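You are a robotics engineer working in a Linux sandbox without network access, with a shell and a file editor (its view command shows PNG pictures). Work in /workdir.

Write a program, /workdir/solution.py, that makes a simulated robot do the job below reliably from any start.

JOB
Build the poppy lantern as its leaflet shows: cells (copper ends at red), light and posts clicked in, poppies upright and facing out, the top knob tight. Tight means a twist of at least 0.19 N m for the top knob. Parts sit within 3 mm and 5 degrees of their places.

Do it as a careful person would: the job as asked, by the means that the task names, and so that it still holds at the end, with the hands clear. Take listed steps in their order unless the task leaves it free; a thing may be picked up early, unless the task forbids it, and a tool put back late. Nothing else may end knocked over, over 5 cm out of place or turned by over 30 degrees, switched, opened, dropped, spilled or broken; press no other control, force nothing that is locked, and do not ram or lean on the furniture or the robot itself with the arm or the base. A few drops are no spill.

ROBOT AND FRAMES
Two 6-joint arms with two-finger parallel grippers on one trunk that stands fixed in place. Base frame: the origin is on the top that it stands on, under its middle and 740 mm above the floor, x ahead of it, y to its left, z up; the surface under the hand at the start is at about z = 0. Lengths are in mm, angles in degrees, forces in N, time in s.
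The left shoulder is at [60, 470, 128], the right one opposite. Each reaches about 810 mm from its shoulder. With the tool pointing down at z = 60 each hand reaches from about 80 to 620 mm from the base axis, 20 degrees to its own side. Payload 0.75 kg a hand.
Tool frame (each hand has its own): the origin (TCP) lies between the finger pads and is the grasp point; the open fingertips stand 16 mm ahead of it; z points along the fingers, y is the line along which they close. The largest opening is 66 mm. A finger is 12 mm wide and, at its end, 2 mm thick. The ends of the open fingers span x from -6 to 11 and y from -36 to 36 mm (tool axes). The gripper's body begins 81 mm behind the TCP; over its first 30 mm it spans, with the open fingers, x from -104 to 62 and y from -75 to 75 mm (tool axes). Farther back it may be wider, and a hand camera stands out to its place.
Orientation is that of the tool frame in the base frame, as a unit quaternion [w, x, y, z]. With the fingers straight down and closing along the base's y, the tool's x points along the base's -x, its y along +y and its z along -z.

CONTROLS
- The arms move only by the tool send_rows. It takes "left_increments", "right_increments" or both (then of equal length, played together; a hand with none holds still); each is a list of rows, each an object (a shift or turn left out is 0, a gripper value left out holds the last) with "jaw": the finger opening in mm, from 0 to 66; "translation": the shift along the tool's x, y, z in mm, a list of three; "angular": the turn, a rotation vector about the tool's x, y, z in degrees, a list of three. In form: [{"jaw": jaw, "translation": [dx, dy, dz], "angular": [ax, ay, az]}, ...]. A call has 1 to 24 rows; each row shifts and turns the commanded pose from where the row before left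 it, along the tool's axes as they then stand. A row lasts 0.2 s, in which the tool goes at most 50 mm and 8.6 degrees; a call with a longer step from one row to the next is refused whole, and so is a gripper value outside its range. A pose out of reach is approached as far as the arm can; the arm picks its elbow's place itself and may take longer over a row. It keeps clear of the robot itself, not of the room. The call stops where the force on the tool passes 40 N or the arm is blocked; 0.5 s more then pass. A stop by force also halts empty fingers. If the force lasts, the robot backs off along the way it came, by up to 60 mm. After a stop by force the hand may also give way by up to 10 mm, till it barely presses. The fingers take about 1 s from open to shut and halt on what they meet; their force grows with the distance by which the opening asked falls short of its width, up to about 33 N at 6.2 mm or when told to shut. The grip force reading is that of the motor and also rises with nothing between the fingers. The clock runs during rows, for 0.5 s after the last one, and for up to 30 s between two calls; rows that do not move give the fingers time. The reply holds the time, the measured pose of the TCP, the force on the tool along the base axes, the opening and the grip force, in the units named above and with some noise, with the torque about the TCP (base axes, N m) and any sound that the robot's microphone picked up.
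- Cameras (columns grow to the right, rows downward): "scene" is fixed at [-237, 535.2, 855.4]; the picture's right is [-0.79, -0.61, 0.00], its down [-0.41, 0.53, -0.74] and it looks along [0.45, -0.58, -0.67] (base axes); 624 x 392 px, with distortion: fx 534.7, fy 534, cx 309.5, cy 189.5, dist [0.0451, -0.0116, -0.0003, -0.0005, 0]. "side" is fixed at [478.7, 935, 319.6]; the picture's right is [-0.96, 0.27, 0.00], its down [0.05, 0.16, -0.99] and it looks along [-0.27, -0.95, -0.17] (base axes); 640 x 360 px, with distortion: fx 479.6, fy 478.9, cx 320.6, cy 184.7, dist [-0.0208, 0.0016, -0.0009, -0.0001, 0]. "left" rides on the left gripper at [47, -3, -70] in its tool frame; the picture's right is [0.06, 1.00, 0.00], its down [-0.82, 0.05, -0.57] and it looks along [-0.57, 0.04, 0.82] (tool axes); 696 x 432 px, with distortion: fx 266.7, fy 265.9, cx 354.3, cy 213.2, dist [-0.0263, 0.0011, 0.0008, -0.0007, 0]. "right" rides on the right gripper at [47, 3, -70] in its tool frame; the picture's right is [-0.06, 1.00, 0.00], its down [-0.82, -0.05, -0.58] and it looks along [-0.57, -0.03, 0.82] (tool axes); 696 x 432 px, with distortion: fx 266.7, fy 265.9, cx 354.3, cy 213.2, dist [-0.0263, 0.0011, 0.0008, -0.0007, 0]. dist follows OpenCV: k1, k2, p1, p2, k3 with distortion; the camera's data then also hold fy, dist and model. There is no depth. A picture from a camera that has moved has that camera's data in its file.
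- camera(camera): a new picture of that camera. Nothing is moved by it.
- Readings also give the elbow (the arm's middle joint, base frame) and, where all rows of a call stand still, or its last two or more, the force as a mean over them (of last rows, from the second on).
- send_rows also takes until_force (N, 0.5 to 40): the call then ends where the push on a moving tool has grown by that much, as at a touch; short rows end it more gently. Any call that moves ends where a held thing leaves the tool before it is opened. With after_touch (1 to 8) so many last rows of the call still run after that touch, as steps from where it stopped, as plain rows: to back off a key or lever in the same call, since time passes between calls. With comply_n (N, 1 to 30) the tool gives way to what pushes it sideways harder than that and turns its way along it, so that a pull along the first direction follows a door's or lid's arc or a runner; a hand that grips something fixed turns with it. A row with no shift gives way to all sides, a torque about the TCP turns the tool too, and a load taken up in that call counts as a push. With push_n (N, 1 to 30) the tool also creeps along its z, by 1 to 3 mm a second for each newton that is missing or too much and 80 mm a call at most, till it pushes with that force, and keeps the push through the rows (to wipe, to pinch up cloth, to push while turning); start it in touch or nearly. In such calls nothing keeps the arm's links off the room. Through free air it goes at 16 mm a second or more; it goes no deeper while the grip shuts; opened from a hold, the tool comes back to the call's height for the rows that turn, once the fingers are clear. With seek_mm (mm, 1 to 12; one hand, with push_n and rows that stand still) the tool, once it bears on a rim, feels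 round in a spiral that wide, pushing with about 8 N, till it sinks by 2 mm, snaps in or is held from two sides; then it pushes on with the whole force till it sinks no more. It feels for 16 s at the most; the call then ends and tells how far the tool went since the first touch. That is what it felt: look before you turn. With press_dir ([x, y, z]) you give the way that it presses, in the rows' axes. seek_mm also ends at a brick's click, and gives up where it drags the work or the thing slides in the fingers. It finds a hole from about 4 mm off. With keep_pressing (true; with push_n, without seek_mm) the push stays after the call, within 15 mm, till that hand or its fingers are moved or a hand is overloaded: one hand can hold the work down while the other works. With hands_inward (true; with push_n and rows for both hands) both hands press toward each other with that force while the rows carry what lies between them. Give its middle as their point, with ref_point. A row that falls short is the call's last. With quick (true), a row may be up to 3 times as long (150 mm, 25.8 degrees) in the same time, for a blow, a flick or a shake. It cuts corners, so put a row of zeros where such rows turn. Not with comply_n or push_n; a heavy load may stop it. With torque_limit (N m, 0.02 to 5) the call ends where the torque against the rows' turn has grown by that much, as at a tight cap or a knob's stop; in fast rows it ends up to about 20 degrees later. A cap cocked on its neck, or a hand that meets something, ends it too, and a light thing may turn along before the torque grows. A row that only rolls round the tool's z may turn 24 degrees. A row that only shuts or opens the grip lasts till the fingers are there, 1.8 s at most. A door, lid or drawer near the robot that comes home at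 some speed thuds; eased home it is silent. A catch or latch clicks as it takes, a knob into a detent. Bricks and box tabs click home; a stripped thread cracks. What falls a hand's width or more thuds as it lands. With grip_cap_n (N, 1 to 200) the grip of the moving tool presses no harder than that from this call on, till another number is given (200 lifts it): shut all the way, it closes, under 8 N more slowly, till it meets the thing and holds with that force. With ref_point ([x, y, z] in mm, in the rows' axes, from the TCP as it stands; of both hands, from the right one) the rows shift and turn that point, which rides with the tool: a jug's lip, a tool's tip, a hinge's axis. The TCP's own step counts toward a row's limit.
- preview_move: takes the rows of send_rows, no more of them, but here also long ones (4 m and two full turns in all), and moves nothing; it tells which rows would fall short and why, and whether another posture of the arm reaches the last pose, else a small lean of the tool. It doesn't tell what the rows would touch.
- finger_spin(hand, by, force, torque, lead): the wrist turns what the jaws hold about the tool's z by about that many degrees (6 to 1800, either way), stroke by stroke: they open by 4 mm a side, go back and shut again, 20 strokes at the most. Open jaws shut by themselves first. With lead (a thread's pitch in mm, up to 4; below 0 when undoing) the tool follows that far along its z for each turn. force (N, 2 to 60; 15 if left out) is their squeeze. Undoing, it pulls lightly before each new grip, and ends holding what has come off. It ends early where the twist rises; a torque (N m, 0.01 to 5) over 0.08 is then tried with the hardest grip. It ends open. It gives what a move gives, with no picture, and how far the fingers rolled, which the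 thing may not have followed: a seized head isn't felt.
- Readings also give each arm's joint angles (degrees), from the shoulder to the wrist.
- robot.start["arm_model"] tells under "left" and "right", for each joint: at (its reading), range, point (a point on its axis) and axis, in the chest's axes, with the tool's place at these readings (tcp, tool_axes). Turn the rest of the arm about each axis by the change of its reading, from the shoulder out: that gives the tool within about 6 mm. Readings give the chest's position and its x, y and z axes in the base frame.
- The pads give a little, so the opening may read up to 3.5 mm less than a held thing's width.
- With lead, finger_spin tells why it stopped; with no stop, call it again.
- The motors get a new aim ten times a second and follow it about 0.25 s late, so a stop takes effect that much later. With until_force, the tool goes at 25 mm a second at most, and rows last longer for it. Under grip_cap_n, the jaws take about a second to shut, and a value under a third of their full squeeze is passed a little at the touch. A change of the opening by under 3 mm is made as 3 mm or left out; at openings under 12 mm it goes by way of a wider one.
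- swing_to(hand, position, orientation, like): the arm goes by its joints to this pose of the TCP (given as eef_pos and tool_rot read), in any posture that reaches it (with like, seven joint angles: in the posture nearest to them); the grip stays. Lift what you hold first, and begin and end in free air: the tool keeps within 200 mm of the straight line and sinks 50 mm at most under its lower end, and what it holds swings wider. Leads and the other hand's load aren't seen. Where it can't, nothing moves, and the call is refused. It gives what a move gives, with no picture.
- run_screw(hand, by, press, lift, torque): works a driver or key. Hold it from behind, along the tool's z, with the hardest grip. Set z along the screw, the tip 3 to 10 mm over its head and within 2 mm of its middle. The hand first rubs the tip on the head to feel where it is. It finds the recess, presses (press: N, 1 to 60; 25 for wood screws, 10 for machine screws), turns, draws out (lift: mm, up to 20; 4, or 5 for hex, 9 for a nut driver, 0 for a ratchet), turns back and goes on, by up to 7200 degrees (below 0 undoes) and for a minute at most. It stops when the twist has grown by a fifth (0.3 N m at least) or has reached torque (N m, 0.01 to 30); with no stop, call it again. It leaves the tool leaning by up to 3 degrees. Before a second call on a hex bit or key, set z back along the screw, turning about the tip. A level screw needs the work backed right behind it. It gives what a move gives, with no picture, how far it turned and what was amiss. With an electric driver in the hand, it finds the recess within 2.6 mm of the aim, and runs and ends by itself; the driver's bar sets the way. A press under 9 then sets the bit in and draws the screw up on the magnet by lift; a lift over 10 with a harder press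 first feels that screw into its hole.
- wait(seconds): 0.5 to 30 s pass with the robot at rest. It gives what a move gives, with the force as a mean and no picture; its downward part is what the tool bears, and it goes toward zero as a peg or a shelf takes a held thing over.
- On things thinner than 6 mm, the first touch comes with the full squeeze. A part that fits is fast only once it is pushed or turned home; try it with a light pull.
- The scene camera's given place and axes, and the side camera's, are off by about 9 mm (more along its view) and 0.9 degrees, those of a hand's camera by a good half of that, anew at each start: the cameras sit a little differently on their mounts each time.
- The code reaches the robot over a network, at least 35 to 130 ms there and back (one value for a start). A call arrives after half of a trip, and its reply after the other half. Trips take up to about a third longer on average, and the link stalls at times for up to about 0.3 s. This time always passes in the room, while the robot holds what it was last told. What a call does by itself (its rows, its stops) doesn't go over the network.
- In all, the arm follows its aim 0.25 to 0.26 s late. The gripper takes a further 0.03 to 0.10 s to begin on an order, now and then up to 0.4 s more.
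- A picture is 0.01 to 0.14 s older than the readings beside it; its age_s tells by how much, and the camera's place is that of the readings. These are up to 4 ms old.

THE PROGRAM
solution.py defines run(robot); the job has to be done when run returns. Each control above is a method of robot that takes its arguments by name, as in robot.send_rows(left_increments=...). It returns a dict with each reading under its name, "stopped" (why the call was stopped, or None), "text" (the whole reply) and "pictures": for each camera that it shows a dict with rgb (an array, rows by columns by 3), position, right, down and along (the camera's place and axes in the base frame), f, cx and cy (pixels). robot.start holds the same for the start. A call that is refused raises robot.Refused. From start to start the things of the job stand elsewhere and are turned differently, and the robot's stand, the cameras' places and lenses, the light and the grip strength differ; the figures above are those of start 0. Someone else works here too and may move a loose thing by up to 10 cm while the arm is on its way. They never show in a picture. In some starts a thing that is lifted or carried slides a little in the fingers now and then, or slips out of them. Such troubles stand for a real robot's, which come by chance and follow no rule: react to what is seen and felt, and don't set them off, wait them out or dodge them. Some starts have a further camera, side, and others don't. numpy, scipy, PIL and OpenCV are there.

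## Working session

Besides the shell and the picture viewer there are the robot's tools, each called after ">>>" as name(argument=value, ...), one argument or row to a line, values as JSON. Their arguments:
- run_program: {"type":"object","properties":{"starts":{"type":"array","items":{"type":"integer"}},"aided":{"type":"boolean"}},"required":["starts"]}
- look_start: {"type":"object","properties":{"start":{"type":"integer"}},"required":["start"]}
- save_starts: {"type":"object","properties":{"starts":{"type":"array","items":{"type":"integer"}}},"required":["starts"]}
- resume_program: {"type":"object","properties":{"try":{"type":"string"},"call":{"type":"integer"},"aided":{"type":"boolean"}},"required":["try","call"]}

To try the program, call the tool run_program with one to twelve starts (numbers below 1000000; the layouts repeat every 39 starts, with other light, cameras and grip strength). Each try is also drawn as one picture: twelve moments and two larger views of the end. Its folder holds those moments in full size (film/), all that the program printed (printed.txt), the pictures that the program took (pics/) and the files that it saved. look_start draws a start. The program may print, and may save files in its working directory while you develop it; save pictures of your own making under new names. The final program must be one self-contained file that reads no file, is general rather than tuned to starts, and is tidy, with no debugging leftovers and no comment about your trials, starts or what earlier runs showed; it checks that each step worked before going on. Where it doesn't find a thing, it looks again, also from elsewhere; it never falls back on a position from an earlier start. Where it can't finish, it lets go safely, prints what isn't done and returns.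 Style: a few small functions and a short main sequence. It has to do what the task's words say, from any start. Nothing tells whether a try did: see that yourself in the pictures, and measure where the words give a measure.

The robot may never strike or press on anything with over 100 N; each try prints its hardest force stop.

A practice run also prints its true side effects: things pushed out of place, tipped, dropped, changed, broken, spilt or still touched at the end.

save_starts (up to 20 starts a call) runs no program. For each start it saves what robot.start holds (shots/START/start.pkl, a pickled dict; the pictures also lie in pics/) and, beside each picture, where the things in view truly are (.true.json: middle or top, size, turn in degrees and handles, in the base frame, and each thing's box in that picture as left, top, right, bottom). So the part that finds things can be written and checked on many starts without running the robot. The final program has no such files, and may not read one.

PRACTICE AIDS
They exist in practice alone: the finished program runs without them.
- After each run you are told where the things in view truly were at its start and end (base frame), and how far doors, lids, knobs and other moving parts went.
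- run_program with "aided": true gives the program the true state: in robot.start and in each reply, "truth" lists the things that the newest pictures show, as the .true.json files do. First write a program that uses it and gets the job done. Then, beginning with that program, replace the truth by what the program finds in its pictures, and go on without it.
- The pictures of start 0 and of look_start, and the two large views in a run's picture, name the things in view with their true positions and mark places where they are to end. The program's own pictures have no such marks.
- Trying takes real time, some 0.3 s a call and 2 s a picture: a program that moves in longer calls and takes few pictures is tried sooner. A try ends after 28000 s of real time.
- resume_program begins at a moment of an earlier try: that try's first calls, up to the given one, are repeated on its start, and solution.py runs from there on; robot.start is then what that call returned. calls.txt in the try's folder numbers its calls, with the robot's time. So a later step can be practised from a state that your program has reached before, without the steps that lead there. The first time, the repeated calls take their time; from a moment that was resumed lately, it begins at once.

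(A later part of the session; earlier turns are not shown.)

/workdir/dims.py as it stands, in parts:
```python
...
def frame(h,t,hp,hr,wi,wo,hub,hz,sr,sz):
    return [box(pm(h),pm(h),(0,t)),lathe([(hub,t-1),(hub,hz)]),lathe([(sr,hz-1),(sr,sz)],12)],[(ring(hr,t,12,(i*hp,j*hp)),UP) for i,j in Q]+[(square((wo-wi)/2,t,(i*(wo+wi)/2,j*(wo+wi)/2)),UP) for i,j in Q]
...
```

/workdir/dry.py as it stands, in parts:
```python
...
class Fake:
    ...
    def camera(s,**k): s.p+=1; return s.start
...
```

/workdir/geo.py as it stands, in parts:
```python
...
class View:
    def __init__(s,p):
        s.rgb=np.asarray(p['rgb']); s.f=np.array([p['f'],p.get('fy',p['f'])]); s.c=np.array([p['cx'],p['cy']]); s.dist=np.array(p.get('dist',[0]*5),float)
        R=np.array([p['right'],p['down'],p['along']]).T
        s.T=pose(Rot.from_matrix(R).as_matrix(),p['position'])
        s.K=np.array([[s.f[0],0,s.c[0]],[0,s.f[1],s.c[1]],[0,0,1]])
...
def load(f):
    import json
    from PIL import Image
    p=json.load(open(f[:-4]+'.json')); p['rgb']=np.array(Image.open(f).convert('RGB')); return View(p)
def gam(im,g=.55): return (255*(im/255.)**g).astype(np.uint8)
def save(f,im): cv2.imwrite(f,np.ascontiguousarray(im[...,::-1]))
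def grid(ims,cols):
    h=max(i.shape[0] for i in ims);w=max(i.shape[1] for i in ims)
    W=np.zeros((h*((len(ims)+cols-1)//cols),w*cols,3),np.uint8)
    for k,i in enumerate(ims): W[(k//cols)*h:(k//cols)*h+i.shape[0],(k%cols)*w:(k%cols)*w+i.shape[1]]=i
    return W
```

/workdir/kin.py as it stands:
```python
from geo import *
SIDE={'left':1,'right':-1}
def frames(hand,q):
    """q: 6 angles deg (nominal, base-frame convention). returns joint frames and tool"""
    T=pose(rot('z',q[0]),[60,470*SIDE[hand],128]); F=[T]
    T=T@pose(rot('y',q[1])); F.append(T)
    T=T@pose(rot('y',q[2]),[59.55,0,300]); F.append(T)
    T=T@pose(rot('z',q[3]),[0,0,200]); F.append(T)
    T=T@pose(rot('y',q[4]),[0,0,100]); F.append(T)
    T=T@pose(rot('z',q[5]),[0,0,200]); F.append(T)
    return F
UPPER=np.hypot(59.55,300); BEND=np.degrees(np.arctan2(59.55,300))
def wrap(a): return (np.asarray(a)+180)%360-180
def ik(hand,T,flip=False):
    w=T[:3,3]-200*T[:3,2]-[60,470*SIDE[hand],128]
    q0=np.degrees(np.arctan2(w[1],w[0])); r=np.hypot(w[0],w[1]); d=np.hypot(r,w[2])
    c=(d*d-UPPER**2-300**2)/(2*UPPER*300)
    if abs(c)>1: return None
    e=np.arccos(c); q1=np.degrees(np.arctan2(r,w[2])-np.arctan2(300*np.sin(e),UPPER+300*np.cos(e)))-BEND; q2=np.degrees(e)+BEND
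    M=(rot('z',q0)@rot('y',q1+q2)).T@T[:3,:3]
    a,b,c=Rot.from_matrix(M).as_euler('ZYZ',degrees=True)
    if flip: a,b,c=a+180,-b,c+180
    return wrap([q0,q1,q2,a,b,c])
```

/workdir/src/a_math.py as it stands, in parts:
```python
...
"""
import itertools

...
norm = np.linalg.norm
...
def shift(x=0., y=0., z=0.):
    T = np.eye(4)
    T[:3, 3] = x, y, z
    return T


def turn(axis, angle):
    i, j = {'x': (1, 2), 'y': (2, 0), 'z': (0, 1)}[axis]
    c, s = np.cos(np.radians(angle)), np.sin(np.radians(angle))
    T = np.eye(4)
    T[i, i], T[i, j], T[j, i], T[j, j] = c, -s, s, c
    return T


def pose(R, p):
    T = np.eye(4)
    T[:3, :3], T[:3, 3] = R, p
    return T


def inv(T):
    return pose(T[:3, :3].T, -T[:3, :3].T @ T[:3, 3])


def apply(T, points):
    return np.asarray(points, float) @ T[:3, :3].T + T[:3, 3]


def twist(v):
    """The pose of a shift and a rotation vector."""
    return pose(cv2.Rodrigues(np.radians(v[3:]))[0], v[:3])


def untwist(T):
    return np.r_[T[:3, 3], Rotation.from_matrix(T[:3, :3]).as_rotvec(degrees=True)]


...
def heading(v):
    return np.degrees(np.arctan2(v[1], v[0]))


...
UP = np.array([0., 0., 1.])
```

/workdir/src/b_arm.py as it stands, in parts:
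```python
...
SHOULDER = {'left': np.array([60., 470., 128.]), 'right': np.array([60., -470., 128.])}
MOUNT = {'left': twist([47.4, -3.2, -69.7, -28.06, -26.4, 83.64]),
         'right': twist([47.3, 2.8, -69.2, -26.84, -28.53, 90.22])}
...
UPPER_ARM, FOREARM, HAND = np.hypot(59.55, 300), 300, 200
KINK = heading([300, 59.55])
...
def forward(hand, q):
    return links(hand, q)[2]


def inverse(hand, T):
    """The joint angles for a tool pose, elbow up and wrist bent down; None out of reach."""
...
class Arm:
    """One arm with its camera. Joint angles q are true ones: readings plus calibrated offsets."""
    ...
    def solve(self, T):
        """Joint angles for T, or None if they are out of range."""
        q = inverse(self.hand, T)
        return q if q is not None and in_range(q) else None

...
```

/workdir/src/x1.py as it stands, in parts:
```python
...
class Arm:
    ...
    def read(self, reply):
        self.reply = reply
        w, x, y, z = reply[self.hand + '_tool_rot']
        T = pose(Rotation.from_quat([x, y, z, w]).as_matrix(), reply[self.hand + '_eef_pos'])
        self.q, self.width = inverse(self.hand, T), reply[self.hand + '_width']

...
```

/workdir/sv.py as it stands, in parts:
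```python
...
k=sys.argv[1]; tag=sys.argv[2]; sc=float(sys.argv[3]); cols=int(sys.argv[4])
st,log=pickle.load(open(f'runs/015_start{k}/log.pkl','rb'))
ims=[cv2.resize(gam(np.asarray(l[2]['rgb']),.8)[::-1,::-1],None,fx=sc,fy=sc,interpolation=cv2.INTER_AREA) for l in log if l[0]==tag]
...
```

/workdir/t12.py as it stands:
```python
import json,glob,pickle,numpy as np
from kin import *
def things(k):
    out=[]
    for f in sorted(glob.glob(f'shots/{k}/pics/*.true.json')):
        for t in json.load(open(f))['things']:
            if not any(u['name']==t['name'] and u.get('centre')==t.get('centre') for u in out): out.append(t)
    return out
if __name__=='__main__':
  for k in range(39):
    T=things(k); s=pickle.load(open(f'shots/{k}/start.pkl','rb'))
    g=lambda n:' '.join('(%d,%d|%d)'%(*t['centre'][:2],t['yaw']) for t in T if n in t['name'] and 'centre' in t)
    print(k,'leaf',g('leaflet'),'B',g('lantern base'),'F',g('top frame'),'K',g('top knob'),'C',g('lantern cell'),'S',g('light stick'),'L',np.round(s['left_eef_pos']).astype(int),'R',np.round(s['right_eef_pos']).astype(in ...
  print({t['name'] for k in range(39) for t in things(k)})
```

View /workdir/v/a.png

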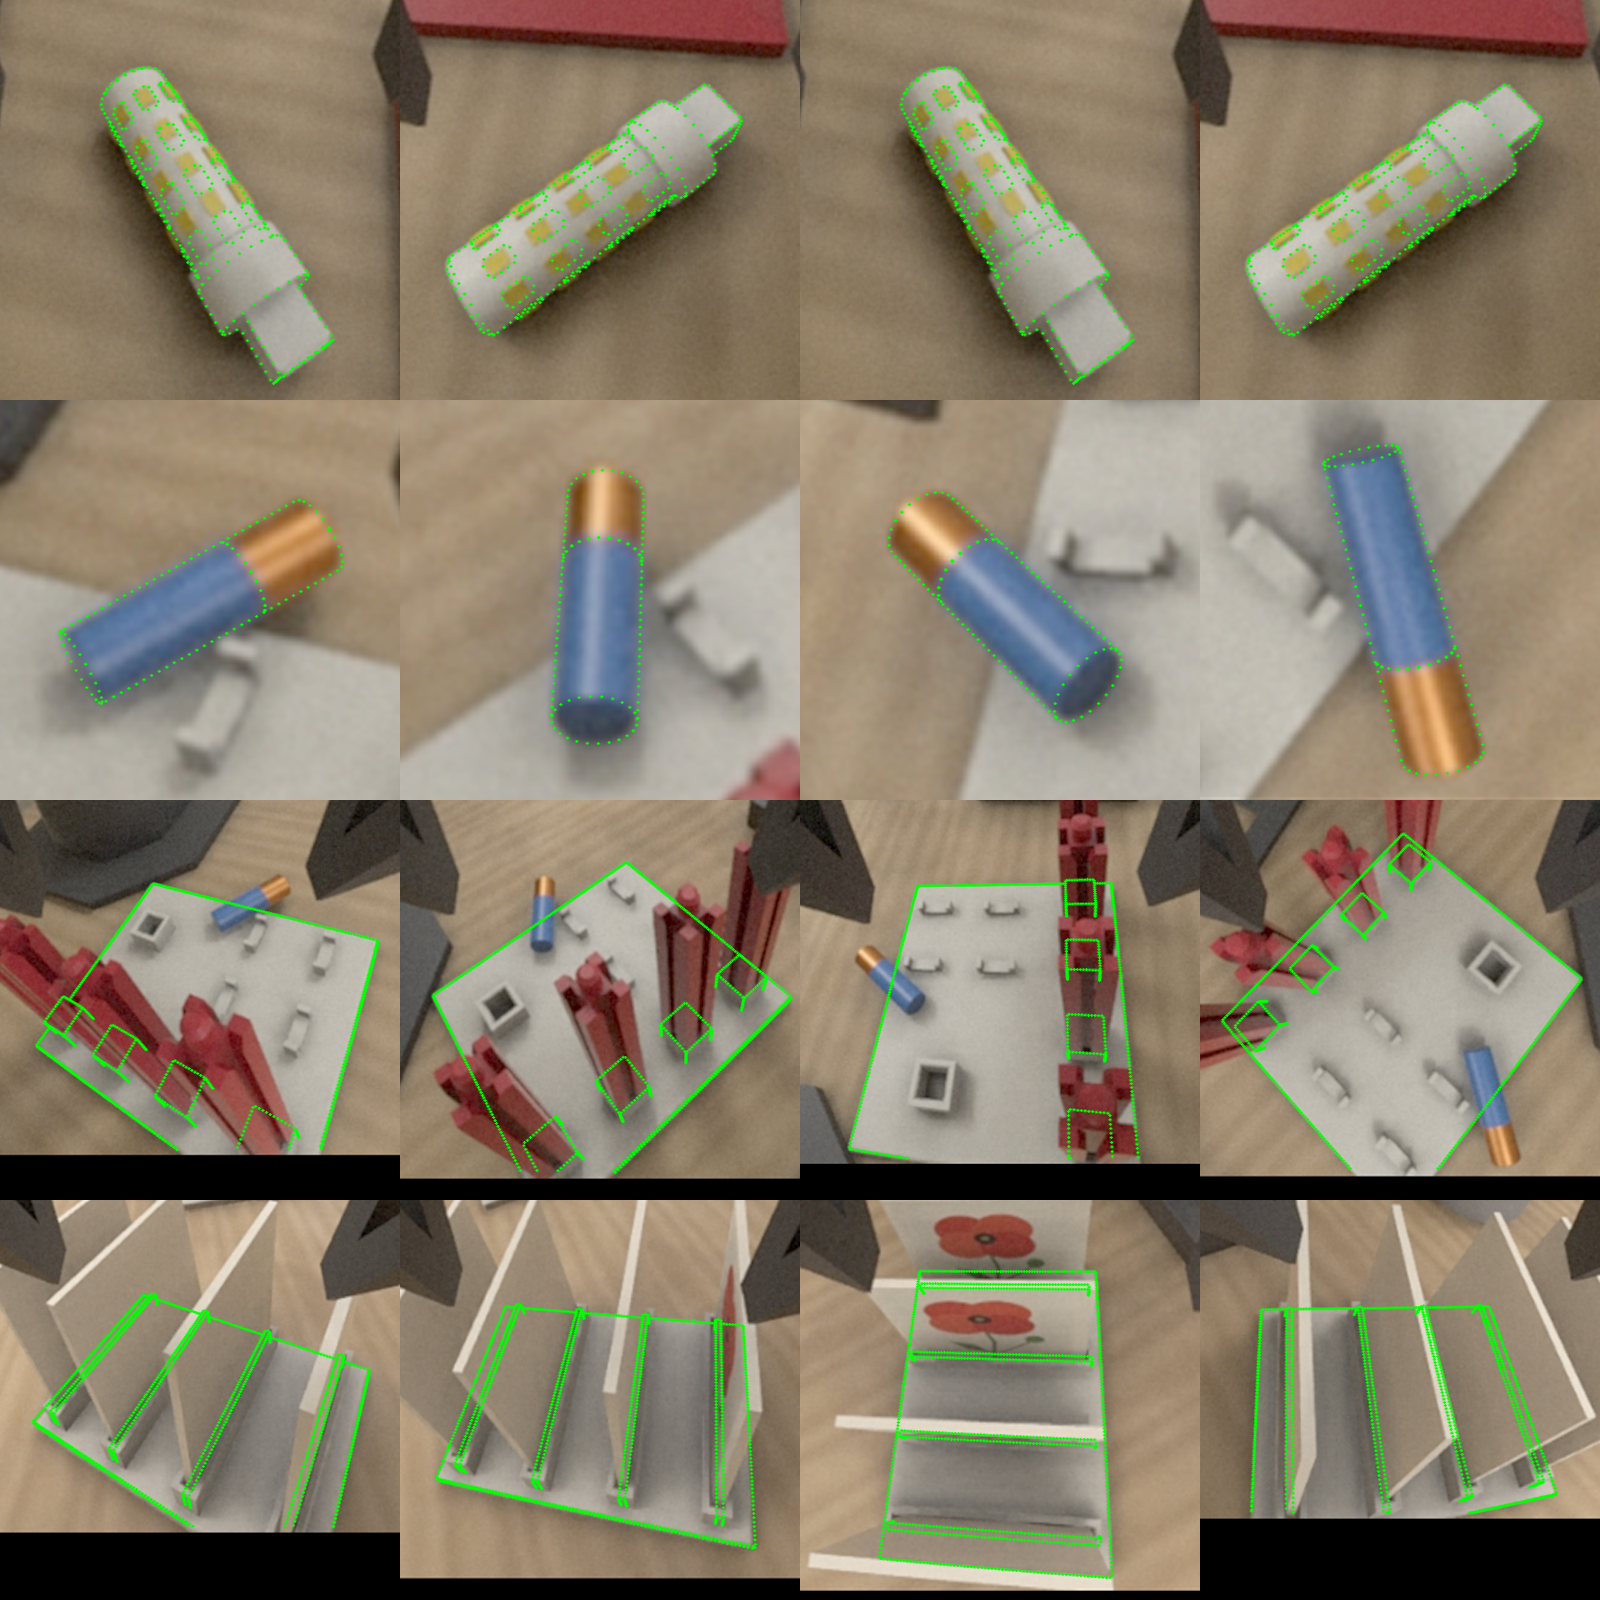

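```bash
cd /workdir
cat > src/d_shapes.py <<'E'
# ---------------------------------------------------------------- shapes

QUARTERS = [turn('z', angle) for angle in (0, 90, 180, 270)]


def block(x, y, z):
    return np.array(list(itertools.product(x, y, z)), float)


def ring(radius, z, sides=24):
    a = np.arange(sides) * 2 * np.pi / sides
    return np.c_[radius * np.cos(a), radius * np.sin(a), np.full(sides, z)]


def lathe(*profile, sides=24):
    return np.vstack([ring(radius, z, sides) for radius, z in profile])


def square(half, z):
    return apply(turn('z', 45), ring(half * 2 ** .5, z, 4))


def slab(half, bottom, top):
    return block((-half, half), (-half, half), (bottom, top))


def fourfold(points, x=0, y=0):
    return [apply(Q @ shift(x, y), points) for Q in QUARTERS]


def hull_edges(points):
    """The planes of a convex solid, and its edges with the normals of their two faces."""
    hull = ConvexHull(points)
    normals, edges = hull.equations[:, :3], []
    for i, (corners, neighbours) in enumerate(zip(hull.simplices, hull.neighbors)):
        edges += [(*points[np.delete(corners, k)], normals[i], normals[j])
                  for k, j in enumerate(neighbours) if j > i and normals[i] @ normals[j] < .9999]
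    return np.unique(hull.equations.round(5), axis=0), edges


class Kind:
    """The shape of a thing: convex solids, and lines on them (each a polyline and its face's normal)."""

    def __init__(self, name, solids, lines=(), step=2.):
        self.name = name
        self.planes, edges = zip(*map(hull_edges, solids))
        edges += ([(a, b, n, n) for line, n in lines for a, b in zip(line, line[1:])],)
        rows = []
        for k, group in enumerate(edges):
            for a, b, n1, n2 in group:
                count = max(1, int(norm(b - a) / step))
                rows += [np.r_[a + (b - a) * (i + .5) / count, (b - a) / count, n1, n2, k] for i in range(count)]
        rows = np.array(rows)
        drawn = rows[:, 12] == len(solids)
        for k, planes in enumerate(self.planes):
            buried = (rows[:, :3] @ planes[:, :3].T + planes[:, 3]).max(1) < .05
            keep = drawn | ~buried | (rows[:, 12] == k)
            rows, drawn = rows[keep], drawn[keep]
        self.points, self.pieces, self.left, self.right = np.split(rows[:, :12], 4, 1)
        self.sharp = drawn | ((self.left * self.right).sum(1) < .75)
        self.boxes = [((s.max(0) + s.min(0)) / 2, np.ptp(s, axis=0) / 2) for s in solids]
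        corners = np.vstack(solids)
        self.middle, self.half = (corners.max(0) + corners.min(0)) / 2, np.ptp(corners, axis=0) / 2
        radius = min(self.half.min(), 8)
        fill = block(*(np.linspace(radius - h, h - radius, int(np.ceil(h / 12 + .3))) for h in self.half))
        self.balls = np.c_[fill + self.middle, np.full(len(fill), radius)]

    def hides(self, eye, points, grow=-.15):
        """Which points this shape covers for the eye."""
        hidden = np.zeros(len(points), bool)
        for planes in self.planes:
            a = planes[:, :3] @ eye + planes[:, 3] - grow
            b = points @ planes[:, :3].T + planes[:, 3] - grow
            t = a / np.where(a == b, 1e-9, a - b)
            enters = np.where(a > 0, np.where(b < 0, t, 2), 0).max(1)
            leaves = np.where((a <= 0) & (b > 0), t, 1).min(1)
            hidden |= enters < leaves
        return hidden

    def outline(self, eye):
        """The indices of the edge points that the eye sees."""
        toward = eye - self.points
        left, right = (toward * self.left).sum(1) > 0, (toward * self.right).sum(1) > 0
        i = np.flatnonzero((left != right) | (left & self.sharp))
        return i[~self.hides(eye, self.points[i])]


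def openings(loops):
    return [(np.vstack([loop, loop[:1]]), UP) for loop in loops]


ALONG_X = turn('y', 90)
SIDE_POSTS = (-58.5, -19.5, 19.5, 58.5)
RACK_SLOTS = (-57, -19, 19, 57)

BASE = Kind('base', [slab(62, 0, 26)] + [block((x - 1.6, x + 1.6), (y - 7.7, y + 7.7), (25, 40))
                                          for x in (-27.7, 27.7) for y in (-26, 26)],
            openings(fourfold(square(5.25, 26), 46, 46) + [square(6.6, 26)]))
CELL = Kind('cell', [apply(ALONG_X, lathe((7, -24.5), (7, 24.3)))],
            [(apply(ALONG_X, ring(7.01, 8.4)[[k - 1, k]]), apply(ALONG_X, ring(1, 0, 48)[2 * k - 1]))
             for k in range(24)])
STICK = Kind('light stick', [lathe((9, 8), (9, 58.6), (7.8, 60)), lathe((10.5, 0), (10.5, 9.2)), slab(6, -12, 1)])
POST = Kind('post', fourfold(np.vstack([block((2.2, 8), (2.2, 8), (0, 90)), block((4, 8), (4, 8), (95.3,))]))
            + [slab(4, 0, 94.5), slab(4.9, -12, 1), lathe((3.55, 92), (3.55, 101.8), (2, 103.3), sides=16)])
PANE = Kind('pane', [block((-1.5, 1.5), (-41, 41), (0, 92))])
FRAME = Kind('top frame', [slab(56.1, 0, 6.8), lathe((10.3, 6), (10.3, 24)), lathe((2.8, 23), (2.8, 48), sides=12)],
             openings(fourfold(ring(4.3, 6.8, 12), 46, 46) + fourfold(square(16.7, 6.8), 21.5, 21.5)))
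ROOF = Kind('roof', [np.vstack([slab(61, 0, 5), [(0, 0, 26)]]), lathe((14, 10), (14, 37))],
            openings([ring(3.8, 37, 12)]))
KNOB = Kind('knob', [lathe((10, 0), (13, 11), (13, 18), (9.5, 26), (3, 30), sides=8)])
STAND = Kind('stand', [block((-110, 19.5), (-74.7, 74.7), (0, 4.5))]
             + [slab(8.3, 4, 19) + (0, y, 0) for y in SIDE_POSTS])
RACK = Kind('rack', [block((-70, 70), (-50.3, 50.3), (0, 4.5))]
            + [block((x - 4.5, x + 4.5), (-45, 45), (4, 15)) for x in RACK_SLOTS])


@functools.cache
def hand_kind(width):
    finger = np.vstack([block((-1.5, 8.8), (0, 1.7), (15,)), block((-21, 19), (4.9, 24.4), (-37,)),
                        block((-25, 27), (6, 30), (-45, -62))]) + (0, width / 2, 0)
    return Kind('hand', [finger, finger * (1, -1, 1), block((-104, 30), (-75, 75), (-200, -78))], step=50)


class Thing:
    """A thing of some kind at the pose T; while it is held, grip is its pose in the tool frame."""

    def __init__(self, kind, T):
        self.kind, self.T, self.grip = kind, T, None

    @property
    def middle(self):
        return apply(self.T, self.kind.middle)


E
cat > src/e_vision.py <<'E'
# ---------------------------------------------------------------- pictures

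LINEAR = (np.arange(256, dtype=np.float32) / 255) ** 2.2


def sample(image, uv, way=cv2.INTER_LINEAR):
    uv = uv.astype(np.float32)
    return cv2.remap(image, uv[..., 0], uv[..., 1], way, borderMode=cv2.BORDER_REPLICATE)


class View:
    """A picture from a hand's camera."""

    def __init__(self, arm, picture):
        self.arm, self.rgb = arm, np.asarray(picture['rgb'])
        self.focus = np.array([picture['f'], picture['fy']])
        self.centre, self.dist = np.array([picture['cx'], picture['cy']]), picture['dist']
        axes = Rotation.from_matrix(np.array([picture['right'], picture['down'], picture['along']]).T)
        self.reading = inverse(arm.hand, pose(axes.as_matrix(), picture['position']) @ inv(MOUNT[arm.hand]))
        self.fingers = hand_kind(round(arm.width))
        self.place()

    def place(self):
        self.tool = forward(self.arm.hand, self.reading + self.arm.offsets)
        self.T = self.tool @ self.arm.mount

    @functools.cached_property
    def light(self):
        return LINEAR[self.rgb]

    def pixels(self, points):
        """The pixels of points in the camera's frame, and which of them lie in the picture."""
        x, y = (points[..., k] / np.maximum(points[..., 2], 1) for k in (0, 1))
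        k1, k2, p1, p2, _ = self.dist
        r = np.minimum(x * x + y * y, 4)
        gain = 1 + r * (k1 + r * k2)
        uv = np.stack([x * gain + 2 * p1 * x * y + p2 * (r + 2 * x * x),
                       y * gain + 2 * p2 * x * y + p1 * (r + 2 * y * y)], -1) * self.focus + self.centre
        inside = (points[..., 2] > 10) & (uv > 3).all(-1) & (uv < np.array(self.rgb.shape[1::-1]) - 4).all(-1)
        return uv, inside

    def clear(self, points, things):
        """Which points neither the fingers nor these things hide."""
        free = np.ones(len(points), bool)
        for kind, T in [(self.fingers, self.tool)] + [(t.kind, t.T) for t in things]:
            eye, local = apply(inv(T), self.T[:3, 3]), apply(inv(T), points)
            free &= ~kind.hides(eye, local, .8 if kind is self.fingers else -.3)
        return free

    def outline(self, kind, T, things):
        """Where a thing's edges should show: pixels, normals, weights, and their shift per twist of the thing."""
        seen = inv(self.T) @ T
        i = kind.outline(inv(seen)[:3, 3])
        i = i[self.pixels(apply(seen, kind.points[i]))[1]]
        i = i[self.clear(apply(T, kind.points[i]), things)]
        points = apply(seen, kind.points[i])
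        uv = self.pixels(points)[0]
        along = self.pixels(apply(seen, kind.points[i] + .1 * kind.pieces[i]))[0] - uv
        length = norm(along, axis=1) + 1e-9
        normal = along[:, ::-1] * (1, -1) / length[:, None]
        across = np.c_[normal, -(normal * points[:, :2]).sum(1) / points[:, 2]] * self.focus[0] / points[:, 2:]
        across = across @ seen[:3, :3]
        return uv, normal, np.minimum(1, length / .3), np.c_[across, np.radians(np.cross(kind.points[i], across))]

    def edges(self, uv, normal, reach):
        """At which offsets along each normal the picture has edges, and how clear they are, from 0 to 1."""
        t = np.arange(-reach - 1, reach + 1.01, .5)
        line, along = uv[:, None] + t[:, None] * normal[:, None], normal[:, None, ::-1] * (1, -1)
        profile = sum(sample(self.light, line + k * along, cv2.INTER_CUBIC) for k in (-1, 0, 1)) / 3
        slope = norm(profile[:, 3:] - profile[:, :-3], axis=2)
        level = norm(profile[:, 4:-1] + profile[:, 1:-4], axis=2) / 2
        before, here, after = slope[:, :-2], slope[:, 1:-1], slope[:, 2:]
        peak = (here > before) & (here >= after)
        offset = t[2:-3] + .25 + .25 * peak * (before - after) / np.where(peak, before - 2 * here + after, -1)
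        strength = (here / (.06 * (level + .002) ** .6)) ** 3
        return offset, peak * strength / (1 + strength)


class Fit:
    """The pose at which a shape's edges best match those in some pictures.

    spread is how far the guess may be off, in its own frame; slack is how far each camera's pose may be.
    """

    def __init__(self, kind, guess, spread, views, things=(), reaches=(8, 4, 2.5), slack=.5):
        spread = np.r_[spread, np.tile(slack * np.array([1, 1, 1, .5, .5, .5]), len(views))]
        x = np.zeros(len(spread))
        self.T, self.score, self.seen, self.sure = guess, 0, 0, np.diag(spread[:6] ** -2.)
        for reach in reaches:
            parts = []
            for k, view in enumerate(views):
                own = slice(6 + 6 * k, 12 + 6 * k)
                uv, normal, weight, moves = view.outline(kind, guess @ twist(x[:6]) @ twist(x[own]), things)
                if len(uv) > 5:
                    J = np.zeros((len(uv), len(x)))
                    J[:, :6] = J[:, own] = moves
                    parts.append((J, weight, *view.edges(uv, normal, reach)))
            if not parts:
                return
            J, weight, offset, strength = map(np.concatenate, zip(*parts))
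            step = np.zeros(len(x))
            for blur in np.geomspace(reach / 2, max(.5, reach / 8), 8):
                near = strength * np.exp(-.5 * ((offset - (J @ step)[:, None]) / blur) ** 2)
                found = near.sum(1) + 1e-9
                pull = weight * found / (found + .25)
                weighted = J.T * pull / (2 * blur) ** 2
                H = weighted @ J + np.diag(spread ** -2.)
                step = np.linalg.solve(H, weighted @ ((near * offset).sum(1) / found) - x / spread ** 2)
            x += step
        self.T, self.score, self.seen = guess @ twist(x[:6]), pull.sum() / weight.sum(), weight.sum()
        self.sure = np.linalg.inv(np.linalg.inv(H)[:6, :6])


E
sed -i 's/^import itertools/import functools\nimport itertools/' src/a_math.py
cat > dev.py <<'E'
# dev helpers: import the modules of src/ as one namespace
import glob,pickle,time,sys
exec(''.join(open(f).read() for f in sorted(glob.glob('/workdir/src/[a-w]_*.py'))))
np.set_printoptions(suppress=True,linewidth=200,precision=2)
from geo import gam,save,grid
from t12 import things as true_things
class Rb:
    def __init__(s,start): s.start=start
def run15(k):
    st,log=pickle.load(open(f'runs/015_start{k}/log.pkl','rb')); arms={h:Arm(Rb(st),h) for h in('right','left')}
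    V=[]
    for tag,h,p,r,tr in log:
        v=View(arms[h],p); v.tag=tag; V.append(v)
    T={}
    for l in [st['truth']]+[l[4] for l in log]:
        for t in l or []:
            if 'centre' in t:
                g=T.setdefault(t['name'],[]); g[:]=[u for u in g if norm(np.subtract(u['centre'],t['centre']))>12]+[t]
    return arms,V,T
S15=[1,3,8,11,13,16,17,20,22,24,26,27]
def draw(v,items,c=None,rad=None,out=400,g=.7,things=()):
    """overlay of (kind,T) items; crop about the world point c"""
    if c is None: s=out/696; p=np.array([347.5,215.5]); W,H=out,int(432*s)
    else:
        C=apply(inv(v.T),c); p=v.pixels(C)[0]; s=out/(2*rad*v.focus[0]/max(C[2],20)); W=H=out
    im=gam(cv2.warpAffine(v.rgb,np.array([[-s,0,W/2+s*p[0]],[0,-s,H/2+s*p[1]]]),(W,H),flags=cv2.INTER_CUBIC),g)
    for n,(kind,T) in enumerate(items):
        oth=[Thing(a,b) for a,b in items if b is not T]+list(things)
        for q in v.outline(kind,T,oth)[0]: cv2.circle(im,tuple(((np.array([W,H])/2-s*(q-p))*16).astype(int).tolist()),12,[(0,255,0),(0,255,255),(255,255,0),(255,0,255)][n%4],-1,cv2.LINE_AA,4)
    return im
E
cat > t17.py <<'E'
from dev import *
def calib(arms,D,B):
    def resid(x):
        o=[]; Bx=B@twist([x[24],x[25],0,0,0,x[26]])
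        for v,CT in D:
            y=x[:12] if v.arm.hand=='right' else x[12:24]
            o.append(untwist(inv(CT)@inv(forward(v.arm.hand,v.reading+y[:6])@MOUNT[v.arm.hand]@twist(y[6:]))@Bx)/[.3,.3,.4,.3,.3,.1])
        return np.r_[np.concatenate(o),x/np.r_[np.tile([1.5,1.5,1.5,3,3,3,5,5,5,.5,.5,.5],2),50,50,20]]
    s=least_squares(resid,np.zeros(27),loss='soft_l1'); x=s.x
    for h,y in(('right',x[:12]),('left',x[12:24])): arms[h].offsets=y[:6]; arms[h].mount=MOUNT[h]@twist(y[6:])
    return B@twist([x[24],x[25],0,0,0,x[26]]),x,s.fun[:-27].reshape(-1,6)*[.3,.3,.4,.3,.3,.1]
rng=np.random.default_rng(0); out={}
for k in S15:
    t0=time.time(); arms,V,T=run15(k); b=T['lantern base'][-1]; B0=shift(*b['centre'][:2])@turn('z',b['yaw']); D=[];sc=[]
    for v in V:
        if v.tag!='base': continue
        f=max((Fit(BASE,B0@twist(rng.normal(size=6)*[12,12,6,1,1,2]),[10,10,10,4,4,4],[v],reaches=(20,10,5,2.5,2.5),slack=.01) for i in range(25)),key=lambda f:f.score*(f.seen>150))
        sc.append(f.score)
        if f.score>.5: D.append((v,inv(v.T)@f.T))
    B,x,r=calib(arms,D,B0)
    for v in V: v.place()
    D=[];sc2=[]
    for v in V:
        f=Fit(BASE,B,[3,3,3,1,1,1],[v],reaches=(10,5,2.5,2.5),slack=.01); sc2.append(f.score)
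        if f.score>.5 and f.seen>150: D.append((v,inv(v.T)@f.T))
    B,x,r=calib(arms,D,B0)
    print(k,len(T['lantern base']),np.array(sc),'\n  ',np.array(sc2),'\n  ',x,'\n   rms',r.std(0),len(D),round(time.time()-t0))
    out[k]=x
pickle.dump(out,open('v/cal15.pkl','wb'))
E
python t17.py
```

```text
1 1 [0.76 0.75 0.71 0.74 0.74 0.69 0.74 0.69 0.7  0.7  0.7  0.66 0.67 0.65 0.69 0.41] 
   [0.72 0.72 0.72 0.79 0.74 0.72 0.74 0.76 0.75 0.71 0.74 0.74 0.69 0.74 0.69 0.65 0.72 0.   0.7  0.7  0.7  0.66 0.67 0.64 0.69 0.69] 
   [-0.39  0.29 -0.43  0.92 -1.07 -0.35 -2.41 -3.19 -1.49  0.47 -0.05 -0.02 -0.5   0.37 -0.51  1.33 -1.64  3.06 -5.09  5.13 -1.82 -0.25  0.15  0.23 -0.61  4.76 -0.11] 
   rms [0.44 0.4  0.43 0.22 0.3  0.11] 24 15
3 1 [0.7  0.74 0.66 0.76 0.72 0.73 0.64 0.75 0.78 0.7  0.74 0.75 0.74 0.73 0.74 0.78] 
   [0.7  0.72 0.64 0.74 0.74 0.73 0.73 0.7  0.74 0.66 0.76 0.72 0.73 0.64 0.75 0.73 0.75 0.   0.78 0.7  0.74 0.75 0.74 0.73 0.74 0.78] 
   [ 0.32  0.52 -0.15 -0.77 -0.19 -1.28  3.17 -0.28  3.86  0.75  0.07 -0.02  0.55  0.43 -0.41 -1.09  1.03 -0.12  0.61 -4.88  2.04  0.21 -0.46 -0.29 -0.08  0.22  0.45] 
   rms [0.21 0.35 0.62 0.2  0.22 0.07] 24 14
8 1 [0.68 0.73 0.72 0.75 0.75 0.74 0.73 0.7  0.74 0.75 0.71 0.73 0.7  0.75 0.75 0.76] 
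   [0.74 0.69 0.63 0.7  0.66 0.73 0.71 0.68 0.73 0.72 0.74 0.75 0.74 0.73 0.7  0.76 0.73 0.   0.74 0.75 0.71 0.73 0.7  0.75 0.75 0.76] 
   [ 0.3   0.51 -0.19  0.1  -0.56  0.2   1.56  3.22 -1.52  0.12  0.31  0.19 -0.1   0.52 -0.45  1.43  1.72 -0.41  2.03  0.01 -4.57 -0.35 -0.13 -0.13 -2.46  2.19 -0.18] 
   rms [0.32 0.41 0.64 0.34 0.27 0.08] 21 13
11 1 [0.78 0.75 0.73 0.74 0.77 0.76 0.75 0.72 0.78 0.73 0.69 0.76 0.73 0.76 0.76 0.76] 
   [0.71 0.72 0.75 0.7  0.73 0.   0.   0.78 0.75 0.73 0.74 0.77 0.76 0.75 0.72 0.75 0.73 0.76 0.78 0.72 0.69 0.76 0.73 0.76 0.75 0.76] 
   [-1.85 -0.08  0.31  2.26  1.38 -2.24 -2.64 -0.53 12.17  0.18 -0.01 -0.04 -0.63  0.52 -0.42 -0.26 -1.54 -6.32 -0.43  4.03  3.92 -0.05 -0.28 -0.3   0.23  0.86 -0.69] 
   rms [0.42 0.89 0.83 0.25 0.2  0.09] 23 15
13 1 [0.77 0.77 0.74 0.73 0.77 0.75 0.68 0.76 0.76 0.73 0.35 0.52 0.7  0.45 0.76 0.41] 
   [0.75 0.75 0.76 0.72 0.77 0.74 0.   0.77 0.77 0.74 0.73 0.77 0.75 0.68 0.76 0.76 0.76 0.76 0.76 0.73 0.74 0.73 0.7  0.7  0.76 0.77] 
   [ 0.69  0.15  0.09 -0.17 -0.41  2.1   0.91 -0.17  3.2   0.21 -0.22 -0.1  -0.42  0.83  0.22  3.21  2.    1.22 -6.27 -0.47  0.58  0.02  0.11  0.16 -1.97  4.69  0.54] 
   rms [0.29 0.16 0.51 0.22 0.44 0.1 ] 19 13
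16 1 [0.77 0.75 0.69 0.77 0.73 0.68 0.76 0.74 0.72 0.69 0.63 0.68 0.7  0.71 0.65 0.73] 
   [0.74 0.75 0.69 0.74 0.73 0.76 0.   0.76 0.75 0.69 0.77 0.73 0.68 0.76 0.74 0.67 0.73 0.71 0.72 0.69 0.63 0.68 0.7  0.71 0.65 0.72] 
   [ 1.24  0.24  0.33 -3.79 -2.17  1.2  -1.14  3.84  3.75  0.03 -0.26 -0.12 -0.42  0.52 -1.1   0.18 -1.24 -1.18  0.29  0.97  3.46  0.16 -0.11 -0.12  2.45  4.16  0.15] 
   rms [0.62 0.35 0.47 0.29 0.25 0.1 ] 23 14
17 1 [0.75 0.78 0.75 0.77 0.75 0.69 0.75 0.76 0.74 0.72 0.74 0.68 0.74 0.75 0.71 0.76] 
   [0.71 0.76 0.7  0.75 0.79 0.   0.   0.75 0.78 0.75 0.77 0.75 0.69 0.75 0.76 0.73 0.74 0.71 0.75 0.72 0.74 0.68 0.74 0.75 0.71 0.76] 
   [ 0.8  -0.01  0.17 -2.12  0.6  -0.8  -1.21  0.7   3.07  0.15  0.08  0.04  0.46  0.4  -0.42 -1.46  1.05  1.11 -5.79  6.29 -0.41 -0.02  0.17  0.2  -0.93  3.54 -0.03] 
   rms [0.25 0.17 0.45 0.22 0.21 0.06] 20 14
20 1 [0.71 0.75 0.67 0.76 0.64 0.76 0.75 0.69 0.67 0.69 0.65 0.7  0.71 0.64 0.71 0.69] 
   [0.74 0.74 0.69 0.77 0.7  0.69 0.72 0.71 0.74 0.67 0.76 0.64 0.76 0.75 0.69 0.71 0.7  0.   0.67 0.68 0.64 0.7  0.71 0.64 0.7  0.68] 
   [-0.08  0.33 -0.27 -0.08 -0.18  1.27  3.39 -1.62  2.39  0.23 -0.21 -0.13  0.32  0.37 -0.28 -0.63 -0.02 -0.71 -2.74  4.13  1.72 -0.13  0.01  0.01 -0.84  2.89  0.4 ] 
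   rms [0.38 0.3  0.68 0.27 0.4  0.14] 24 14
22 1 [0.4  0.77 0.69 0.75 0.76 0.77 0.69 0.75 0.73 0.73 0.69 0.7  0.7  0.76 0.72 0.76] 
   [0.74 0.73 0.68 0.75 0.7  0.68 0.7  0.74 0.76 0.69 0.75 0.76 0.77 0.69 0.75 0.76 0.71 0.   0.72 0.72 0.69 0.7  0.7  0.76 0.72 0.77] 
   [-1.43 -0.37  0.33  3.97 -0.55 -1.48 -5.28  0.14 -2.16 -0.31 -0.08 -0.07  1.4   0.48 -0.17 -2.48  1.21  2.74 -4.81 -0.81 -8.82 -0.06  0.08  0.17  3.37 -1.66 -0.51] 
   rms [0.38 0.65 0.72 0.34 0.26 0.14] 24 13
24 1 [0.77 0.73 0.7  0.72 0.74 0.71 0.67 0.74 0.75 0.68 0.72 0.76 0.71 0.7  0.75 0.74] 
   [0.69 0.73 0.75 0.68 0.72 0.   0.   0.77 0.73 0.7  0.72 0.73 0.71 0.67 0.74 0.73 0.66 0.77 0.75 0.68 0.72 0.76 0.7  0.7  0.75 0.74] 
   [ 0.39  0.1   0.25 -0.65 -1.24 -1.34  0.99  0.51  2.48  0.07 -0.06 -0.09 -0.03  0.48 -0.48  0.3   0.26 -2.08 -0.69  3.66 -0.85 -0.09  0.63  0.25 -1.74  0.93 -0.26] 
   rms [0.46 0.37 0.66 0.26 0.22 0.08] 23 13
26 1 [0.69 0.78 0.74 0.77 0.68 0.74 0.75 0.78 0.75 0.72 0.68 0.73 0.74 0.69 0.68 0.74] 
   [0.73 0.76 0.73 0.76 0.76 0.74 0.   0.69 0.78 0.74 0.77 0.68 0.74 0.75 0.78 0.73 0.74 0.   0.76 0.72 0.67 0.73 0.73 0.69 0.68 0.74] 
   [ 0.92  0.02  0.15 -1.17  0.21  1.39  2.06 -1.84  4.43  0.03  0.03  0.04  0.89  0.14 -0.1  -0.98  2.82 -0.16 -1.63  3.13 -7.29 -0.34  0.37  0.25  5.21 -1.18  0.16] 
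   rms [0.28 0.27 0.52 0.22 0.22 0.08] 23 15
27 1 [0.77 0.77 0.74 0.72 0.72 0.77 0.67 0.75 0.77 0.69 0.72 0.74 0.73 0.71 0.74 0.76] 
   [0.74 0.77 0.75 0.7  0.74 0.71 0.   0.77 0.77 0.74 0.72 0.72 0.77 0.67 0.75 0.74 0.72 0.67 0.77 0.69 0.72 0.74 0.73 0.71 0.74 0.76] 
   [ 0.15  0.16  0.65 -2.11  1.26 -1.6  -2.99  4.34 -9.39 -0.03 -0.02 -0.04  0.38  0.32 -0.3  -2.44  0.72  1.8   4.35 -1.4   1.63 -0.18 -0.3  -0.17  2.58 -4.94 -0.62] 
   rms [0.22 0.29 0.51 0.28 0.18 0.07] 23 15
```

```bash
cd /workdir && cat > t18.py <<'E'
from dev import *
cal=pickle.load(open('v/cal15.pkl','rb')); data={}
for k in S15:
    arms,V,T=run15(k); x=cal[k]; b=T['lantern base'][-1]; B0=shift(*b['centre'][:2])@turn('z',b['yaw']); B=B0@twist([x[24],x[25],0,0,0,x[26]])
    for h,y in(('right',x[:12]),('left',x[12:24])): arms[h].offsets=y[:6]; arms[h].mount=MOUNT[h]@twist(y[6:])
    D=[]
    for v in V:
        v.place(); f=Fit(BASE,B,[3,3,3,2,2,2],[v],reaches=(10,5,2.5,2.5),slack=.01)
        if f.score>.6 and f.seen>100: D.append((v.arm.hand,v.reading,inv(v.T)@f.T,f.sure,v.tag))
    data[k]=(B0,x,D)
    st=pickle.load(open(f'shots/{k}/start.pkl','rb')); print(k,st['chest position'],np.array(st['chest axes']).ravel())
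pickle.dump(data,open('v/caldata.pkl','wb'))
E
python t18.py; cat > t19.py <<'E'
from dev import *
data=pickle.load(open('v/caldata.pkl','rb'))
def fk(h,q,e):
    reach=300*np.sin(np.radians(q[1]+q[2]))+UPPER_ARM*np.sin(np.radians(q[1]+KINK)); fr=300*np.sin(np.radians(q[1]+q[2]))
    q=q+[0,e[0]*(reach-350)/350,e[1]*(fr-250)/250,0,0,0]+e[9:15]*(q-[0,0,90,0,90,0])/60
    up=shift(*SHOULDER[h])@shift(z=e[2])@turn('x',e[3])@turn('y',e[4])@turn('z',q[0])@turn('y',q[1])
    fo=up@shift(59.55,0,300+e[5])@turn('y',q[2])@turn('z',q[3])
    return fo@shift(z=300+e[6])@turn('y',q[4])@shift(z=200)@turn('z',q[5])
sets={'none':[], 'flex':[0,1],'stand':[2,3,4],'links':[5,6],'focal':[7],'gains':[9,10,11,12,13,14]}
for name,ix in sets.items():
  tot=[];E=[];R=[]
  for k,(B0,x0,D) in data.items():
    Ws=[np.linalg.cholesky(np.linalg.inv(np.linalg.inv(d[3])+np.diag([.15,.15,.15,.05,.05,.05])**2)).T for d in D]
    def resid(x,raw=False):
        o=[]; Bx=B0@twist([x[24],x[25],0,0,0,x[26]])
        for (h,q,CT,S,tag),W in zip(D,Ws):
            a=h=='left'; y=x[12*a:12*a+12]; e=np.zeros(15); e[ix]=x[27+a*len(ix):27+(a+1)*len(ix)]
            C=CT.copy(); C[2,3]*=1+e[7]/100
            r=untwist(inv(C)@inv(fk(h,q+y[:6],e)@MOUNT[h]@twist(y[6:]))@Bx); o.append(r if raw else W@r)
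        return np.array(o) if raw else np.r_[np.concatenate(o),x/np.r_[np.tile([1.5,1.5,1.5,3,3,3,5,5,5,.5,.5,.5],2),50,50,20,np.full(2*len(ix),1.)]]
    s=least_squares(resid,np.r_[x0,np.zeros(2*len(ix))],loss='soft_l1'); tot.append(s.cost/len(D)); E.append(s.x[27:].reshape(2,-1)); R.append(resid(s.x,True))
  E=np.vstack(E); print(name,np.array(tot),np.mean(tot).round(2),'mean',E.mean(0),'sd',E.std(0),'rms',np.vstack(R).std(0))
E
python t19.py
```

```text
1 [0.1, -0.0, 128.0] [1. 0. 0. 0. 1. 0. 0. 0. 1.]
3 [-0.1, 0.1, 127.9] [ 1.  0.  0. -0.  1.  0.  0.  0.  1.]
8 [0.1, 0.0, 128.2] [1. 0. 0. 0. 1. 0. 0. 0. 1.]
11 [0.1, 0.0, 128.0] [ 1.  0.  0. -0.  1.  0.  0.  0.  1.]
13 [0.0, 0.0, 128.1] [ 1.  0.  0. -0.  1.  0.  0.  0.  1.]
16 [0.2, -0.4, 128.0] [ 1.  0.  0. -0.  1.  0.  0.  0.  1.]
17 [0.0, 0.1, 127.9] [ 1.  0.  0. -0.  1.  0.  0.  0.  1.]
20 [-0.0, 0.1, 127.8] [1. 0. 0. 0. 1. 0. 0. 0. 1.]
22 [-0.0, -0.1, 127.9] [1. 0. 0. 0. 1. 0. 0. 0. 1.]
24 [0.2, -0.0, 128.1] [1. 0. 0. 0. 1. 0. 0. 0. 1.]
26 [-0.1, -0.2, 128.0] [ 1.  0.  0. -0.  1.  0.  0.  0.  1.]
27 [-0.2, -0.1, 127.9] [ 1.  0.  0. -0.  1.  0.  0.  0.  1.]
none [3.27 1.92 2.58 4.49 3.22 3.4  1.88 3.88 4.58 3.17 2.25 2.12] 3.06 mean [] sd [] rms [0.47 0.49 0.66 0.36 0.4  0.13]
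flex [2.99 1.79 2.48 4.28 3.15 3.18 1.85 3.79 3.95 2.9  2.14 2.01] 2.88 mean [-0.  -0.2] sd [0.24 0.7 ] rms [0.46 0.44 0.63 0.36 0.4  0.13]
stand [3.07 1.73 2.35 4.21 2.14 2.9  1.55 3.46 4.25 2.94 1.78 1.92] 2.69 mean [-0.44  0.11  0.07] sd [0.6  0.27 0.29] rms [0.44 0.46 0.67 0.31 0.35 0.12]
links [3.24 1.76 2.4  4.11 2.95 2.2  1.86 3.83 3.33 2.74 2.16 2.08] 2.72 mean [ 0.2  -0.23] sd [0.75 1.02] rms [0.45 0.44 0.65 0.35 0.37 0.12]
focal [3.24 1.87 2.53 4.42 3.19 3.37 1.87 3.84 4.56 3.07 2.24 2.1 ] 3.03 mean [-0.15] sd [0.34] rms [0.43 0.48 0.64 0.36 0.4  0.13]
gains [2.93 1.62 2.01 3.34 2.74 2.1  1.74 3.12 2.81 2.67 2.07 1.76] 2.41 mean [ 0.09  0.03  0.02  0.03 -0.    0.02] sd [0.26 0.28 0.23 0.19 0.23 0.03] rms [0.41 0.38 0.64 0.36 0.37 0.12]
```

```bash
cd /workdir && cat >> dev.py <<'E'
def from_truth(T):
    out=[]
    for name,L in T.items():
        for t in L:
            c=np.array(t['centre'],float); Y=turn('z',t['yaw']); P=shift(*c)@Y
            if name=='lantern base': out.append(Thing(BASE,P@shift(z=-c[2])))
            elif name=='top frame': out.append(Thing(FRAME,P@shift(z=-24)))
            elif name=='lantern roof': out.append(Thing(ROOF,P@shift(z=-c[2])))
            elif name=='top knob': out.append(Thing(KNOB,P@shift(z=-15)))
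            elif name=='grooved post': out.append(Thing(POST,P@shift(z=-46)))
            elif name=='poppy pane': out.append(Thing(PANE,P@turn('z',-90)@shift(z=-46)))
            elif name=='lantern cell': out.append(Thing(CELL,P))
            elif name=='light stick': out.append(Thing(STICK,P@turn('y',91.5)@shift(z=-24)))
    ps=[t for t in out if t.kind is POST]
    if len(ps)==4:
        c=np.mean([t.T[:3,3] for t in ps],0); d=max(ps,key=lambda t:t.T[1,3]).T[:3,3]-c
        out.append(Thing(STAND,shift(c[0],c[1])@turn('z',heading(d)-90)))
    ps=[t for t in out if t.kind is PANE]
    if len(ps)==4:
        c=np.mean([t.T[:3,3] for t in ps],0); out.append(Thing(RACK,shift(c[0],c[1])@turn('z',heading(ps[0].T[:3,0]))))
    return out
def cal15(k):
    arms,V,T=run15(k); x=pickle.load(open('v/cal15.pkl','rb'))[k]
    for h,y in(('right',x[:12]),('left',x[12:24])): arms[h].offsets=y[:6]; arms[h].mount=MOUNT[h]@twist(y[6:])
    for v in V: v.place()
    return arms,V,from_truth(T)
E
cat > t20.py <<'E'
from dev import *
out={};A=[]
for k in S15:
    arms,V,TH=cal15(k); sv=[v for v in V if v.tag=='survey']; t0=time.time(); s=''
    for t in TH:
        sp={CELL:[5,5,2,.01,5,4],STICK:[2,5,5,4,2,20],PANE:[5,5,1,1,3,2],KNOB:[5,5,.5,.2,.2,15]}.get(t.kind,[5,5,.5,.3,.3,2])
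        vs=sorted(V,key=lambda v:-len(v.outline(t.kind,t.T,[u for u in TH if u is not t])[0])/norm(v.T[:3,3]-t.middle))[:5]
        f=Fit(t.kind,t.T,sp,vs,[u for u in TH if u is not t],reaches=(8,5,2.5,2.5)); s+=' %s %.2f'%(t.kind.name[:5],f.score); t.T=f.T
    print(k,s,round(time.time()-t0)); out[k]=[(t.kind.name,t.T) for t in TH]
    if k in(8,22): A+=[draw(sv[i],[(t.kind,t.T) for t in TH],out=800) for i in (1,4,8)]
pickle.dump(out,open('v/th15.pkl','wb')); save('v/a.png',grid(A,2))
E
python t20.py
```

```text
1  base 0.71 pane 0.73 pane 0.74 pane 0.60 pane 0.58 top f 0.71 roof 0.62 cell 0.43 cell 0.73 light 0.50 post 0.72 post 0.54 post 0.59 post 0.58 knob 0.45 stand 0.63 rack 0.56 4
3  base 0.71 pane 0.74 pane 0.75 pane 0.72 pane 0.69 top f 0.63 roof 0.65 cell 0.73 cell 0.68 light 0.62 post 0.66 post 0.61 post 0.65 post 0.61 knob 0.45 stand 0.70 rack 0.59 5
8  base 0.72 pane 0.72 pane 0.73 pane 0.66 pane 0.74 top f 0.62 roof 0.64 cell 0.69 cell 0.70 light 0.63 post 0.53 post 0.56 post 0.44 post 0.58 knob 0.39 stand 0.70 rack 0.55 5
11  base 0.72 pane 0.70 pane 0.71 pane 0.61 pane 0.58 top f 0.69 roof 0.64 cell 0.66 cell 0.74 light 0.67 post 0.68 post 0.62 post 0.69 post 0.56 knob 0.43 stand 0.68 rack 0.58 5
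13  base 0.72 pane 0.71 pane 0.51 pane 0.46 pane 0.66 top f 0.68 roof 0.63 cell 0.69 cell 0.72 light 0.68 post 0.66 post 0.68 post 0.67 post 0.68 knob 0.25 stand 0.71 rack 0.57 5
16  base 0.70 pane 0.69 pane 0.69 pane 0.40 pane 0.70 top f 0.68 roof 0.66 cell 0.73 cell 0.47 light 0.61 post 0.47 post 0.47 post 0.44 post 0.64 knob 0.44 stand 0.68 rack 0.57 4
17  base 0.73 pane 0.63 pane 0.75 pane 0.73 pane 0.74 top f 0.71 roof 0.65 cell 0.72 cell 0.74 light 0.67 post 0.71 post 0.72 post 0.71 post 0.69 knob 0.53 stand 0.71 rack 0.61 4
20  base 0.66 pane 0.73 pane 0.74 pane 0.58 pane 0.58 top f 0.63 roof 0.61 cell 0.70 cell 0.60 light 0.64 post 0.70 post 0.69 post 0.60 post 0.60 knob 0.51 stand 0.67 rack 0.55 4
22  base 0.70 pane 0.68 pane 0.74 pane 0.52 pane 0.73 top f 0.66 roof 0.62 cell 0.67 cell 0.69 light 0.57 post 0.60 post 0.57 post 0.69 post 0.61 knob 0.46 stand 0.68 rack 0.57 5
24  base 0.70 pane 0.65 pane 0.73 pane 0.73 pane 0.73 top f 0.66 roof 0.63 cell 0.63 cell 0.71 light 0.62 post 0.67 post 0.70 post 0.72 post 0.67 knob 0.36 stand 0.67 rack 0.56 5
26  base 0.71 pane 0.37 pane 0.34 pane 0.70 pane 0.59 top f 0.71 roof 0.61 cell 0.72 cell 0.72 light 0.36 post 0.59 post 0.56 post 0.67 post 0.70 knob 0.31 stand 0.68 rack 0.53 5
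27  base 0.72 pane 0.56 pane 0.53 pane 0.75 pane 0.71 top f 0.70 roof 0.65 cell 0.59 cell 0.45 light 0.44 post 0.45 post 0.48 post 0.49 post 0.50 knob 0.50 stand 0.64 rack 0.57 5
```

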